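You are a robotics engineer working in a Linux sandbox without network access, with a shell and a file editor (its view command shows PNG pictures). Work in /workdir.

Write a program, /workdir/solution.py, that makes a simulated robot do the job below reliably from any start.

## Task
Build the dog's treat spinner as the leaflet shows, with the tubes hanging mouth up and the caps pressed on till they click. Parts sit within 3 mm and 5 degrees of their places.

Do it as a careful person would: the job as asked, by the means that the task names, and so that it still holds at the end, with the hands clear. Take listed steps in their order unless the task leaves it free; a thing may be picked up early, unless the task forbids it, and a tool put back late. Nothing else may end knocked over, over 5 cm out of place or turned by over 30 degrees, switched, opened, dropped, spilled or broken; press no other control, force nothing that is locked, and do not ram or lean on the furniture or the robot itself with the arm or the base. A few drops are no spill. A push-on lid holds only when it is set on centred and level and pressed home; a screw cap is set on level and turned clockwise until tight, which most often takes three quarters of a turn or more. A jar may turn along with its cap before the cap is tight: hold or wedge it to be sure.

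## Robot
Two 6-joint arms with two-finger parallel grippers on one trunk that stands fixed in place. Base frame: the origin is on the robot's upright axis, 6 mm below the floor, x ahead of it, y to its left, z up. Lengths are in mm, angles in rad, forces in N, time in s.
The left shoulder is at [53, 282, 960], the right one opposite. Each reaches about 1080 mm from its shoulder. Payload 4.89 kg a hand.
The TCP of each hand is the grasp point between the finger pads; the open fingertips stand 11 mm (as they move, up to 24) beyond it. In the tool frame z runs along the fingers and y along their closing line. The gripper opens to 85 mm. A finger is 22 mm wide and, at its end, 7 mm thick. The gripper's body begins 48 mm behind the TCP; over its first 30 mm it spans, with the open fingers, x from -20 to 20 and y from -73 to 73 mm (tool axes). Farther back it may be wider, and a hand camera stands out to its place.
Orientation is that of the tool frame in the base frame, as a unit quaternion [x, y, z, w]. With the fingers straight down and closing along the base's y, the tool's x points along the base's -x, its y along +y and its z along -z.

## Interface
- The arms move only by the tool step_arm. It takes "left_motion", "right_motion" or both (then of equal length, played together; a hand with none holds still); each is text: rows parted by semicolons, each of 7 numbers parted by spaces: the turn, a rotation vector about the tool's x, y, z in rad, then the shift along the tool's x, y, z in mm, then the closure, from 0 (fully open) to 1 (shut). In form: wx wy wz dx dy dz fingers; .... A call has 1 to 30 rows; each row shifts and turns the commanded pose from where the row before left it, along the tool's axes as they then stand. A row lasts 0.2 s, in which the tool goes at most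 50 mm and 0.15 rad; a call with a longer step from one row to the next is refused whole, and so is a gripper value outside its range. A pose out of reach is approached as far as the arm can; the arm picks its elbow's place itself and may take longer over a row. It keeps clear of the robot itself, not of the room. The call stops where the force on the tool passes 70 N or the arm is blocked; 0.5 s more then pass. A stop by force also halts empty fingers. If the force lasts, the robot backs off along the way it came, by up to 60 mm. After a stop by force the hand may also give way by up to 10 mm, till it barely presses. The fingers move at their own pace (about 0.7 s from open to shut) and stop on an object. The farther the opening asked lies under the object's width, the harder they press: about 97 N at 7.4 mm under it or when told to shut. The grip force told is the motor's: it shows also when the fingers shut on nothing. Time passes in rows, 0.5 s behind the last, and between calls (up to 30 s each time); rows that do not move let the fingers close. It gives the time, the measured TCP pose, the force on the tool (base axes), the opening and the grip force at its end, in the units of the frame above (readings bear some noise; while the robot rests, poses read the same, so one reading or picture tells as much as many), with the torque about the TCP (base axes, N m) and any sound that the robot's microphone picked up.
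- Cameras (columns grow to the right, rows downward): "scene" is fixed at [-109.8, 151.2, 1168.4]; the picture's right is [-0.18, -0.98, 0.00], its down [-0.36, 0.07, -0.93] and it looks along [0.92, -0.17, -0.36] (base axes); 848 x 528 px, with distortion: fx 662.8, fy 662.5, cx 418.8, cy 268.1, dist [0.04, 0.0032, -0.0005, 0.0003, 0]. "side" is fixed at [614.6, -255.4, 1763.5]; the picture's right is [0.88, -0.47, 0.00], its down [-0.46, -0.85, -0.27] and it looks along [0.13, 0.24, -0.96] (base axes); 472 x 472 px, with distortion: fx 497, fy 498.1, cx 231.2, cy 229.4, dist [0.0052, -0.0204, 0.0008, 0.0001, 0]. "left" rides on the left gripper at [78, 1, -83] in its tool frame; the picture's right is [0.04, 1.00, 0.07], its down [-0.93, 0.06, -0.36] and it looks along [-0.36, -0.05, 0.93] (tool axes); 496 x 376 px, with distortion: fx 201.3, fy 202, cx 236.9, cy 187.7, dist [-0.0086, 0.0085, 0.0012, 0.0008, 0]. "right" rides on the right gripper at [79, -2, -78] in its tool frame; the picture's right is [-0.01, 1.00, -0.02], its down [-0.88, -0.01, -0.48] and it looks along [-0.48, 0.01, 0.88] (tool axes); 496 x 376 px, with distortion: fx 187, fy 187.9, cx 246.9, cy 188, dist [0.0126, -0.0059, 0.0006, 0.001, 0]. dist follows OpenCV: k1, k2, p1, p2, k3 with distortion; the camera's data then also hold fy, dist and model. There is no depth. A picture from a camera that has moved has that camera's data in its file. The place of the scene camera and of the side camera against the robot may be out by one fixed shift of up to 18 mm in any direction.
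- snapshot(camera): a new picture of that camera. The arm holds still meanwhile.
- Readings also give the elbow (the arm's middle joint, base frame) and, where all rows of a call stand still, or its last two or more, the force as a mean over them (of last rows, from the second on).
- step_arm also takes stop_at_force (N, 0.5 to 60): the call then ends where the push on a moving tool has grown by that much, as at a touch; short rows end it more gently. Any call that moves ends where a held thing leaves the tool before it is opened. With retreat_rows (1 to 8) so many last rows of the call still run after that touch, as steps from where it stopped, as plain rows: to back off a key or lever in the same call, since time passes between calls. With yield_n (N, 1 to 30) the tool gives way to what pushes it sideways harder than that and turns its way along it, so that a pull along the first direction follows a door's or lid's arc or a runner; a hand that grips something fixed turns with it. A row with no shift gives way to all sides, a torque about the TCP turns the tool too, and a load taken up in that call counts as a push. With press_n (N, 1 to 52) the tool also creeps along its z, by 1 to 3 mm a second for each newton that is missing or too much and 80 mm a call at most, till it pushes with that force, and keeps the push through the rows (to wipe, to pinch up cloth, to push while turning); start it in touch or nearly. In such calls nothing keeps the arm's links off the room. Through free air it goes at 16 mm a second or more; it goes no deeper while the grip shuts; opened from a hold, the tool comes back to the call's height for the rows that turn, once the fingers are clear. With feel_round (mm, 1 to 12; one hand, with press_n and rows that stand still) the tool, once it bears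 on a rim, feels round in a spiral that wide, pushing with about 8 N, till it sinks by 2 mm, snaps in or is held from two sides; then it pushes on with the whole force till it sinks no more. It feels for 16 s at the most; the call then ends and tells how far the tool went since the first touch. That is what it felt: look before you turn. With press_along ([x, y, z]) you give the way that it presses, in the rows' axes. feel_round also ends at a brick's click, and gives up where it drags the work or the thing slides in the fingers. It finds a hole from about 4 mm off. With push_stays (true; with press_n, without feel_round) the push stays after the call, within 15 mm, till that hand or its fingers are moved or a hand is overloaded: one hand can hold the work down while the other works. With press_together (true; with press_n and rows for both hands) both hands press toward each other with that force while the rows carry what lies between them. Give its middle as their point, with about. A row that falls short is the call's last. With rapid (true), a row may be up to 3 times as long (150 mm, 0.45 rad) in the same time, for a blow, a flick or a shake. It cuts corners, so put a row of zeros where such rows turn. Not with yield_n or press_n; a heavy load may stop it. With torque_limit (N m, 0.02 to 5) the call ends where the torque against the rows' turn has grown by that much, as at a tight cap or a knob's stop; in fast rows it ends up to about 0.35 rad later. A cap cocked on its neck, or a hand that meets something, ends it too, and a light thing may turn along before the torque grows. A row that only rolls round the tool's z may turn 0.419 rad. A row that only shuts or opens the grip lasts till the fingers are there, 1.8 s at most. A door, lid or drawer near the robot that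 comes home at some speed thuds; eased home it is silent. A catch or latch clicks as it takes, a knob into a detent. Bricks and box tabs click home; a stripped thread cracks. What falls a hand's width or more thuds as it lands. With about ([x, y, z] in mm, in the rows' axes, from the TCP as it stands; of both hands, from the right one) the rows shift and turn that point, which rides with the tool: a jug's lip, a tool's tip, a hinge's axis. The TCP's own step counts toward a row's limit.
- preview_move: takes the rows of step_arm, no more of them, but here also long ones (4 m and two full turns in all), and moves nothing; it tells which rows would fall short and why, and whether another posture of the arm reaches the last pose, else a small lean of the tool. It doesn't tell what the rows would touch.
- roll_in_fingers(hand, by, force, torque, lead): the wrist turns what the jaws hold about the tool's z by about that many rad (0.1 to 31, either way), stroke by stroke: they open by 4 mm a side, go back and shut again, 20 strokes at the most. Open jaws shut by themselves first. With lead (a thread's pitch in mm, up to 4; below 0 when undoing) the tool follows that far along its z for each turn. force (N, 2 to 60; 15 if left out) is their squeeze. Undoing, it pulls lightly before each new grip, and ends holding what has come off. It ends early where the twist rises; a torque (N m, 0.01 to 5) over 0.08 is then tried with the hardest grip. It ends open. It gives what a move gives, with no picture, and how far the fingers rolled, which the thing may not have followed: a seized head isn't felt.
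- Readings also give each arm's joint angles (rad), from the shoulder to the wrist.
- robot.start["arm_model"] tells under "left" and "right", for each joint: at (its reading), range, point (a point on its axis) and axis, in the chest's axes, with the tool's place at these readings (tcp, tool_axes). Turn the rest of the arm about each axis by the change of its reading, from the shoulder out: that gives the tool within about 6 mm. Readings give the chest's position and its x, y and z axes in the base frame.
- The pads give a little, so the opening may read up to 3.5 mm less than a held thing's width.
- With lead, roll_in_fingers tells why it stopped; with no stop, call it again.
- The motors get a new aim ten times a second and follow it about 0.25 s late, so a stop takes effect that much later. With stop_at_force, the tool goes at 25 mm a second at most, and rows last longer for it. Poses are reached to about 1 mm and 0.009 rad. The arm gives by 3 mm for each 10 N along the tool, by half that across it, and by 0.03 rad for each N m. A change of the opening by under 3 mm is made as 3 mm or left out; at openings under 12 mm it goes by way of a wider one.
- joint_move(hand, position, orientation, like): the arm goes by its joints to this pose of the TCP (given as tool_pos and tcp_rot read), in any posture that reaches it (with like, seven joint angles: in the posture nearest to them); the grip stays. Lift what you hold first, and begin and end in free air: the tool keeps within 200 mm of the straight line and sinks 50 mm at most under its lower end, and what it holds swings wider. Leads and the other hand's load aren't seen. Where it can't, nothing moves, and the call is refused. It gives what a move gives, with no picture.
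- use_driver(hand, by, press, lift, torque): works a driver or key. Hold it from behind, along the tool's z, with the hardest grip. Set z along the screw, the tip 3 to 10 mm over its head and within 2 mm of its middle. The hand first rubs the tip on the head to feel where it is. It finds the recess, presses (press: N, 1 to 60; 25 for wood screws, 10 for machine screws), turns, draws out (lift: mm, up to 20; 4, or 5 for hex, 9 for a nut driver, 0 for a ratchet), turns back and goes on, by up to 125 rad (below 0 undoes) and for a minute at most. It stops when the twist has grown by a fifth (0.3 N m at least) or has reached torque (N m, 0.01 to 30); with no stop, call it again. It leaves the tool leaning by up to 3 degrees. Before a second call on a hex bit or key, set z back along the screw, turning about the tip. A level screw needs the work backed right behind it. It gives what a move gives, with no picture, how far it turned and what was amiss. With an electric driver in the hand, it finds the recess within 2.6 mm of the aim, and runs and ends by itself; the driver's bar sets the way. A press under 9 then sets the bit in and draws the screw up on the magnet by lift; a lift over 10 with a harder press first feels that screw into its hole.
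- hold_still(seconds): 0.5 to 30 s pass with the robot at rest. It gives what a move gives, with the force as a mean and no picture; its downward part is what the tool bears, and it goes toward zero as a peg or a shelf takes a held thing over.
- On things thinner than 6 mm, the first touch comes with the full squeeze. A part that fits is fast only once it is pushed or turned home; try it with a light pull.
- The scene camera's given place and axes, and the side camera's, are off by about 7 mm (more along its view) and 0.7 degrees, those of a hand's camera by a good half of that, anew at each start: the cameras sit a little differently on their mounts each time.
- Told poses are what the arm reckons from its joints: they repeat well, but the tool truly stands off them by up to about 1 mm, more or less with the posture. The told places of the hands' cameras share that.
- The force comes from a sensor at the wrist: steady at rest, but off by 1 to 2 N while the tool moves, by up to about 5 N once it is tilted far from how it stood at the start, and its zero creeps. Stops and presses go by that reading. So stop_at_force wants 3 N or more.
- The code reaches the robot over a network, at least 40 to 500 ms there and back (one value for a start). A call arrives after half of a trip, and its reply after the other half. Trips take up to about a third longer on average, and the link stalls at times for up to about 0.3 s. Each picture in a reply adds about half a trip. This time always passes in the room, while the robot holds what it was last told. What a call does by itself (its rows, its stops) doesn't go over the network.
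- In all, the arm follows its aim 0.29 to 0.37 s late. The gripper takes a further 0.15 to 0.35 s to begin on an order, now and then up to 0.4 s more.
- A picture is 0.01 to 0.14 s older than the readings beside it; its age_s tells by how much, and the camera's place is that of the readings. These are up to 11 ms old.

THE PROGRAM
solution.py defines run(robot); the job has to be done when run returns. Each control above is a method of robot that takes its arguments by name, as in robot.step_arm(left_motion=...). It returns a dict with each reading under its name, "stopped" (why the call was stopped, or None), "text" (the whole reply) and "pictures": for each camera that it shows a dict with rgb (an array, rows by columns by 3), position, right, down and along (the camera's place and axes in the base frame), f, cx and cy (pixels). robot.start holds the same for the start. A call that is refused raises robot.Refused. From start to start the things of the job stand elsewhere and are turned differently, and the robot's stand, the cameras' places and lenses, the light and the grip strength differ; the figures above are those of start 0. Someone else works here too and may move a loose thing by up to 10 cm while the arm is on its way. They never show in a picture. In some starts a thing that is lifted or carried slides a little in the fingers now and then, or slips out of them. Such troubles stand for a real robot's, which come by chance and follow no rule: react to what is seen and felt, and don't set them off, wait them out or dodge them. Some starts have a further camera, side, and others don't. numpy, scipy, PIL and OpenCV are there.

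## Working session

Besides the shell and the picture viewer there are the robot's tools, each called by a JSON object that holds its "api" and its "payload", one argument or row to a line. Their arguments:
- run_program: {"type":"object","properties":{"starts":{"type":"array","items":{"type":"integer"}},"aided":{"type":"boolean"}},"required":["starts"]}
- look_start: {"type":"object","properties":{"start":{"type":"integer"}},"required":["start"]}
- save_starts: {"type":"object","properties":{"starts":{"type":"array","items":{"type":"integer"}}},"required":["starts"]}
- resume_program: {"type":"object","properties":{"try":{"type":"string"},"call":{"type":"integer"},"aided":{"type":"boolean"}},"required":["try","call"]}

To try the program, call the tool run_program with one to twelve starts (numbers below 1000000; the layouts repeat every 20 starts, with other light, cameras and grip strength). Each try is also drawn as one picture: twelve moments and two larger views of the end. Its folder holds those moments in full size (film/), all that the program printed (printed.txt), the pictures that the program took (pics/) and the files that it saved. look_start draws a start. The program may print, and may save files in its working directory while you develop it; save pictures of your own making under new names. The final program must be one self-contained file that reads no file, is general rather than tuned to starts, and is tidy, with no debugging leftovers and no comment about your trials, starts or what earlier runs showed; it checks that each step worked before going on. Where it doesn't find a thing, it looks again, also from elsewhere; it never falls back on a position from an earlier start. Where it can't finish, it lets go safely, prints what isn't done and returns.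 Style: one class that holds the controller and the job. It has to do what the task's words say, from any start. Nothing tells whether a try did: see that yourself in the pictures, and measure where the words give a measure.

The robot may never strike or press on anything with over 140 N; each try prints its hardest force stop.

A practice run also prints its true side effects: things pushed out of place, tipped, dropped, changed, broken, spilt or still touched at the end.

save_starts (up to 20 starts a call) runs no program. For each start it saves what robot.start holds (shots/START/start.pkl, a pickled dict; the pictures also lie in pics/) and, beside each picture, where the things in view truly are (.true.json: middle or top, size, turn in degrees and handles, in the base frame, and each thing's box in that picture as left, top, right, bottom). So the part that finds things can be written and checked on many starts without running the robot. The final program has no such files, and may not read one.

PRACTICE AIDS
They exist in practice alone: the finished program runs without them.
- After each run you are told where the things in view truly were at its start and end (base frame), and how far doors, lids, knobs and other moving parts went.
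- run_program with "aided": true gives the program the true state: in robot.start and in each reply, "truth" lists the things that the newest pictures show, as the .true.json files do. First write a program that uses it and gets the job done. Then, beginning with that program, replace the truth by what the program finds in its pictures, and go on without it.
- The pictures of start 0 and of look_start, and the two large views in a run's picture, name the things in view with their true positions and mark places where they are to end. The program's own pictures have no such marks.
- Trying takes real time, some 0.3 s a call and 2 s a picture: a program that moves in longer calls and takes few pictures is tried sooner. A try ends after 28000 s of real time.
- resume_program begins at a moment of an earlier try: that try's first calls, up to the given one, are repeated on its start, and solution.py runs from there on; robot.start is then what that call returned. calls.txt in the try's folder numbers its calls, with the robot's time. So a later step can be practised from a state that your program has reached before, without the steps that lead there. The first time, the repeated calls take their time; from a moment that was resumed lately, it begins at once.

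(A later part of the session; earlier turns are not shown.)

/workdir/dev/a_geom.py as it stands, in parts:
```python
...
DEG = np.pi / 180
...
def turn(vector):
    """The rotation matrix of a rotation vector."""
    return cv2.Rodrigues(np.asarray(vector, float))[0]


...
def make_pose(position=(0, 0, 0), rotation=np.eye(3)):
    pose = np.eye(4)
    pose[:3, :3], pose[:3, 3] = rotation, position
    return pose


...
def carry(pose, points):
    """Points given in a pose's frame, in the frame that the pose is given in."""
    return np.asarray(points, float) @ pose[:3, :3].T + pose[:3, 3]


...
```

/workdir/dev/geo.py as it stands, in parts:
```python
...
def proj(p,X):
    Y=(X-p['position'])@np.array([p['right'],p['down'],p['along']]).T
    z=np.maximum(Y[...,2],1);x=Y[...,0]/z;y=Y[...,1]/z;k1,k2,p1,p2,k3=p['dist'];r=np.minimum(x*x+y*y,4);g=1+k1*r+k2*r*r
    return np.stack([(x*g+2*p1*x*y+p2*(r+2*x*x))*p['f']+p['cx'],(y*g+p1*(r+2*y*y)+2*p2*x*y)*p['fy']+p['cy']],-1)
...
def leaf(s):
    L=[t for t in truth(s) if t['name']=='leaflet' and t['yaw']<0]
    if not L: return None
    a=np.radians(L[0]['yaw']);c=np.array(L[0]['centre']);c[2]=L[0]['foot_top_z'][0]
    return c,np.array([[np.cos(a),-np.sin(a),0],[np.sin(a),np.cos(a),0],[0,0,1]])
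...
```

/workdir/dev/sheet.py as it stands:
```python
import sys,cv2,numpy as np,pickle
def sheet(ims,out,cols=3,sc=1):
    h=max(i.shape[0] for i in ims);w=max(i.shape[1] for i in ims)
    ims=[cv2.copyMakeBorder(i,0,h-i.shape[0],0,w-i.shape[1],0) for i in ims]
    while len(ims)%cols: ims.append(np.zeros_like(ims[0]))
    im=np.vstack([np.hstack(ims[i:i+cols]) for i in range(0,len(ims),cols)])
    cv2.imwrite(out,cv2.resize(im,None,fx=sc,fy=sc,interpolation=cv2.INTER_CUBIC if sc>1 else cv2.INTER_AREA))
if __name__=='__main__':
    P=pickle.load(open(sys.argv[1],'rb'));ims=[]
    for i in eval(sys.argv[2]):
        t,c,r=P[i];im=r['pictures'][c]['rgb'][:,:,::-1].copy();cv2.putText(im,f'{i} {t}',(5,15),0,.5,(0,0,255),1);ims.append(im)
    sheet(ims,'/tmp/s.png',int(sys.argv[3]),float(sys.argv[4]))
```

View /tmp/s.png

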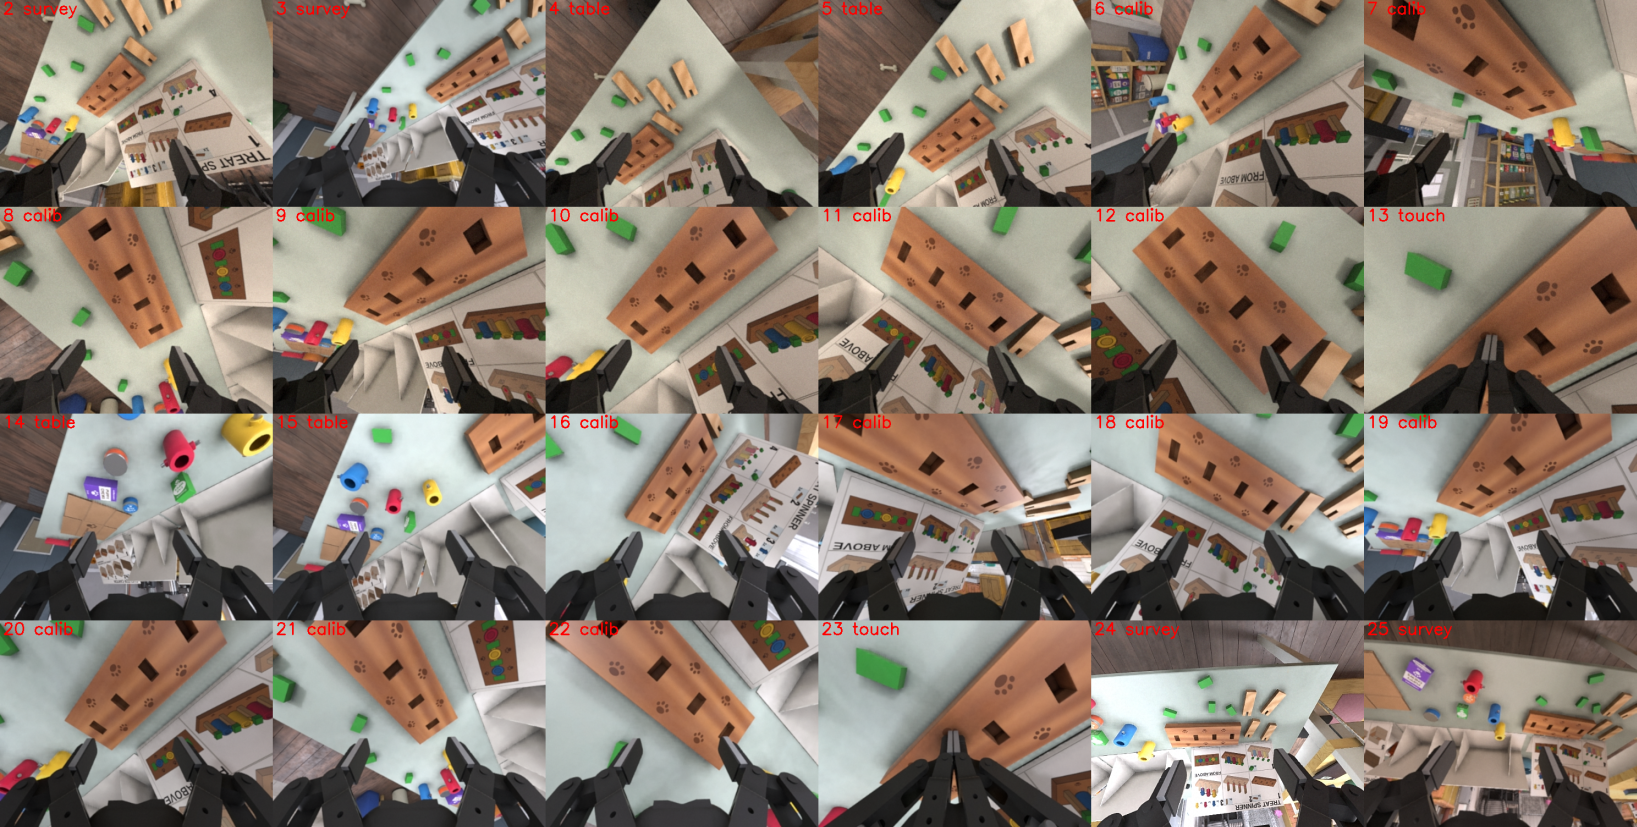

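View /tmp/s2.png

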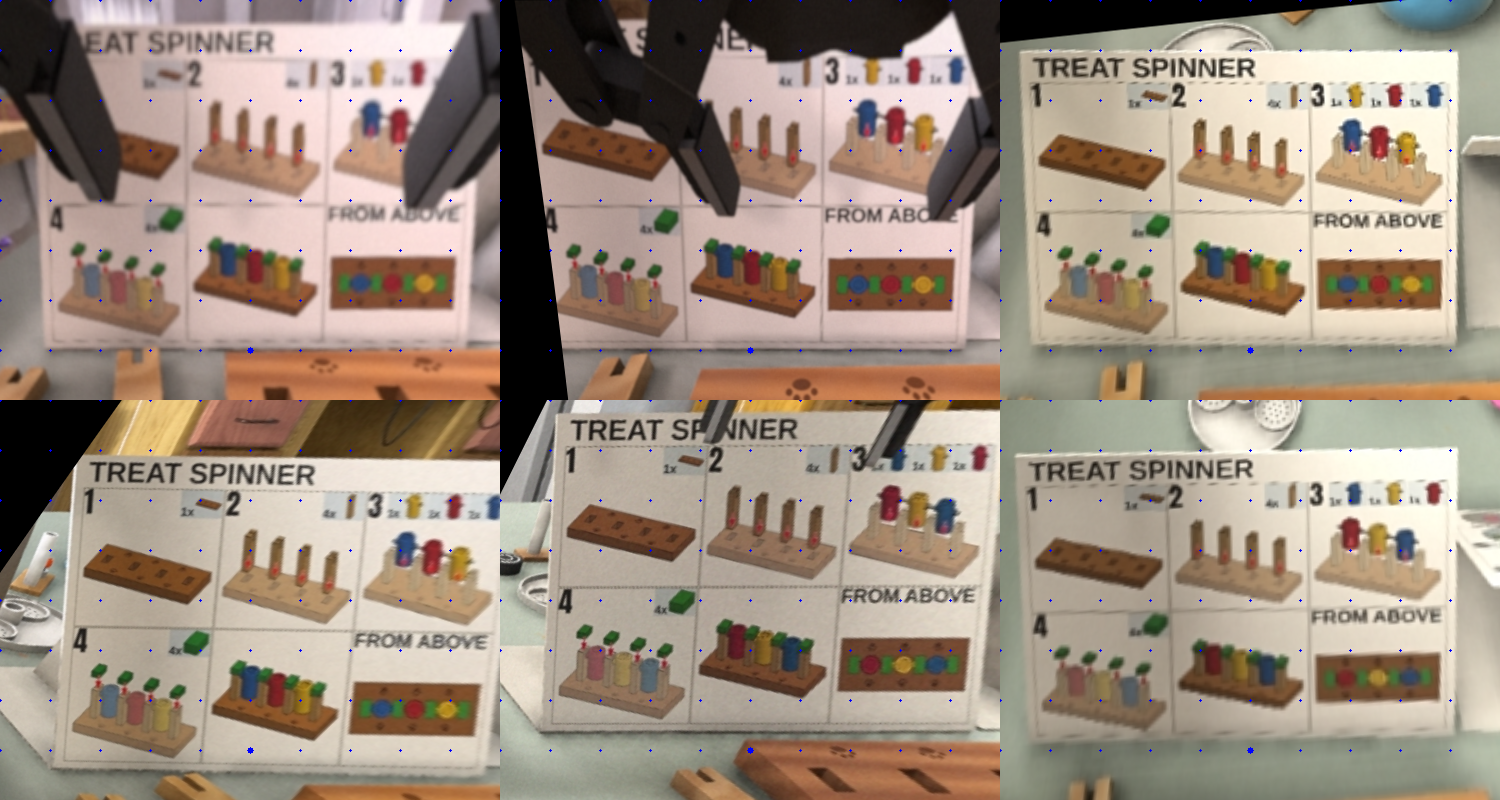

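```bash
cd /workdir; cat > dev/t3.py <<'E'
import sys,pickle,json,os;sys.path.insert(0,'dev')
from a_geom import *
from geo import proj,leaf
from sheet import sheet
S={}
for s in range(40):
    d=pickle.load(open(f'shots/{s}/start.pkl','rb'))
    for c,p in d['pictures'].items():
        f=f'shots/{s}/pics/000_{c}.true.json'
        if not os.path.exists(f): continue
        rgb=p['rgb'].astype(np.float32)/255
        hsv=cv2.cvtColor(cv2.GaussianBlur(rgb,(0,0),.8),cv2.COLOR_RGB2HSV)
        for t in json.load(open(f))['things']:
            if 'box' not in t or t['name'] not in('spinner base','forked post','treat tube','keeper cap'): continue
            x0,y0,x1,y1=t['box'];w=x1-x0;h=y1-y0
            q=hsv[y0+int(.35*h):y1-int(.35*h),x0+int(.35*w):x1-int(.35*w)].reshape(-1,3)
            if len(q)<4 or np.median(q[:,2])<.2 or x0<2 or y0<2 or x1>rgb.shape[1]-3 or y1>rgb.shape[0]-3: continue
            q[:,0]=(q[:,0]+60)%360-60;m=np.median(q,0);n=t['name']
            if m[1]<.25: continue
            if n=='treat tube': n='red' if m[0]<20 else 'yellow' if m[0]<90 else 'blue'
            S.setdefault(n,[]).append(m)
            if n=='keeper cap':
                q=hsv[max(y0-8,0):y1+8,max(x0-8,0):x1+8];q=np.vstack([q[0],q[-1],q[:,0],q[:,-1]]);S.setdefault('table',[]).append(np.median(q,0))
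np.set_printoptions(precision=2,suppress=True,linewidth=200)
for n,v in S.items():
    print(n,len(v));print(np.percentile(v,[0,1,5,50,95,99,100],axis=0).T)
ims=[]
P=pickle.load(open('runs/003_start18/pics.pkl','rb'));L=pickle.load(open('runs/006_start0/log.pkl','rb'))
for s,p in [(18,P[1][2]['pictures']['left']),(18,'side'),(0,L[2]['pic']),(0,L[16]['pic'])]:
    if isinstance(p,str): p=pickle.load(open(f'shots/{s}/start.pkl','rb'))['pictures'][p]
    c,R=leaf(s);T=make_pose(c,R)@make_pose((0,-96,0),turn(62*DEG*X))
    gx,gy=np.meshgrid(np.arange(-220,220.,2/3),np.arange(310,-10,-2/3))
    im=cv2.remap(p['rgb'][:,:,::-1],proj(p,carry(T,np.stack([gx,gy,0*gx],-1))).astype(np.float32),None,cv2.INTER_LINEAR)
    for x in range(30,660,75):
        for y in range(15,480,75): cv2.circle(im,(x,y),2,(255,0,0),-1)
    ims.append(im)
sheet(ims,'/tmp/s2.png',2)
E
python3 dev/t3.py
```

```text
spinner base 118
[[19.22 20.51 21.34 28.74 39.17 44.82 45.81]
 [ 0.25  0.32  0.43  0.58  0.69  0.74  0.76]
 [ 0.24  0.28  0.47  0.63  0.78  0.83  0.83]]
forked post 455
[[21.69 24.   27.51 34.49 47.21 55.7  60.06]
 [ 0.27  0.29  0.35  0.47  0.6   0.64  0.68]
 [ 0.27  0.38  0.46  0.73  0.92  0.98  1.  ]]
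red 114
[[-11.59 -10.42  -8.72   0.63  12.55  13.92  16.31]
 [  0.53   0.56   0.66   0.77   0.9    0.91   0.95]
 [  0.23   0.28   0.36   0.63   0.85   0.94   0.96]]
yellow 111
[[38.55 39.31 41.03 48.36 58.48 67.55 75.35]
 [ 0.34  0.36  0.57  0.74  0.89  0.97  0.98]
 [ 0.2   0.21  0.4   0.83  0.99  1.    1.  ]]
blue 105
[[204.56 206.66 207.39 214.7  220.61 221.62 222.95]
 [  0.46   0.48   0.53   0.64   0.74   0.77   0.84]
 [  0.2    0.28   0.34   0.61   0.81   0.88   0.89]]
keeper cap 519
[[  9.52 105.21 112.08 124.89 139.11 144.38 210.  ]
 [  0.26   0.3    0.38   0.52   0.62   0.65   0.7 ]
 [  0.21   0.26   0.35   0.61   0.77   0.82   0.93]]
table 519
[[  7.45  23.83  34.12  68.92 153.99 193.8  209.17]
 [  0.02   0.03   0.05   0.12   0.21   0.24   0.6 ]
 [  0.41   0.46   0.51   0.69   0.89   0.97   1.  ]]
```

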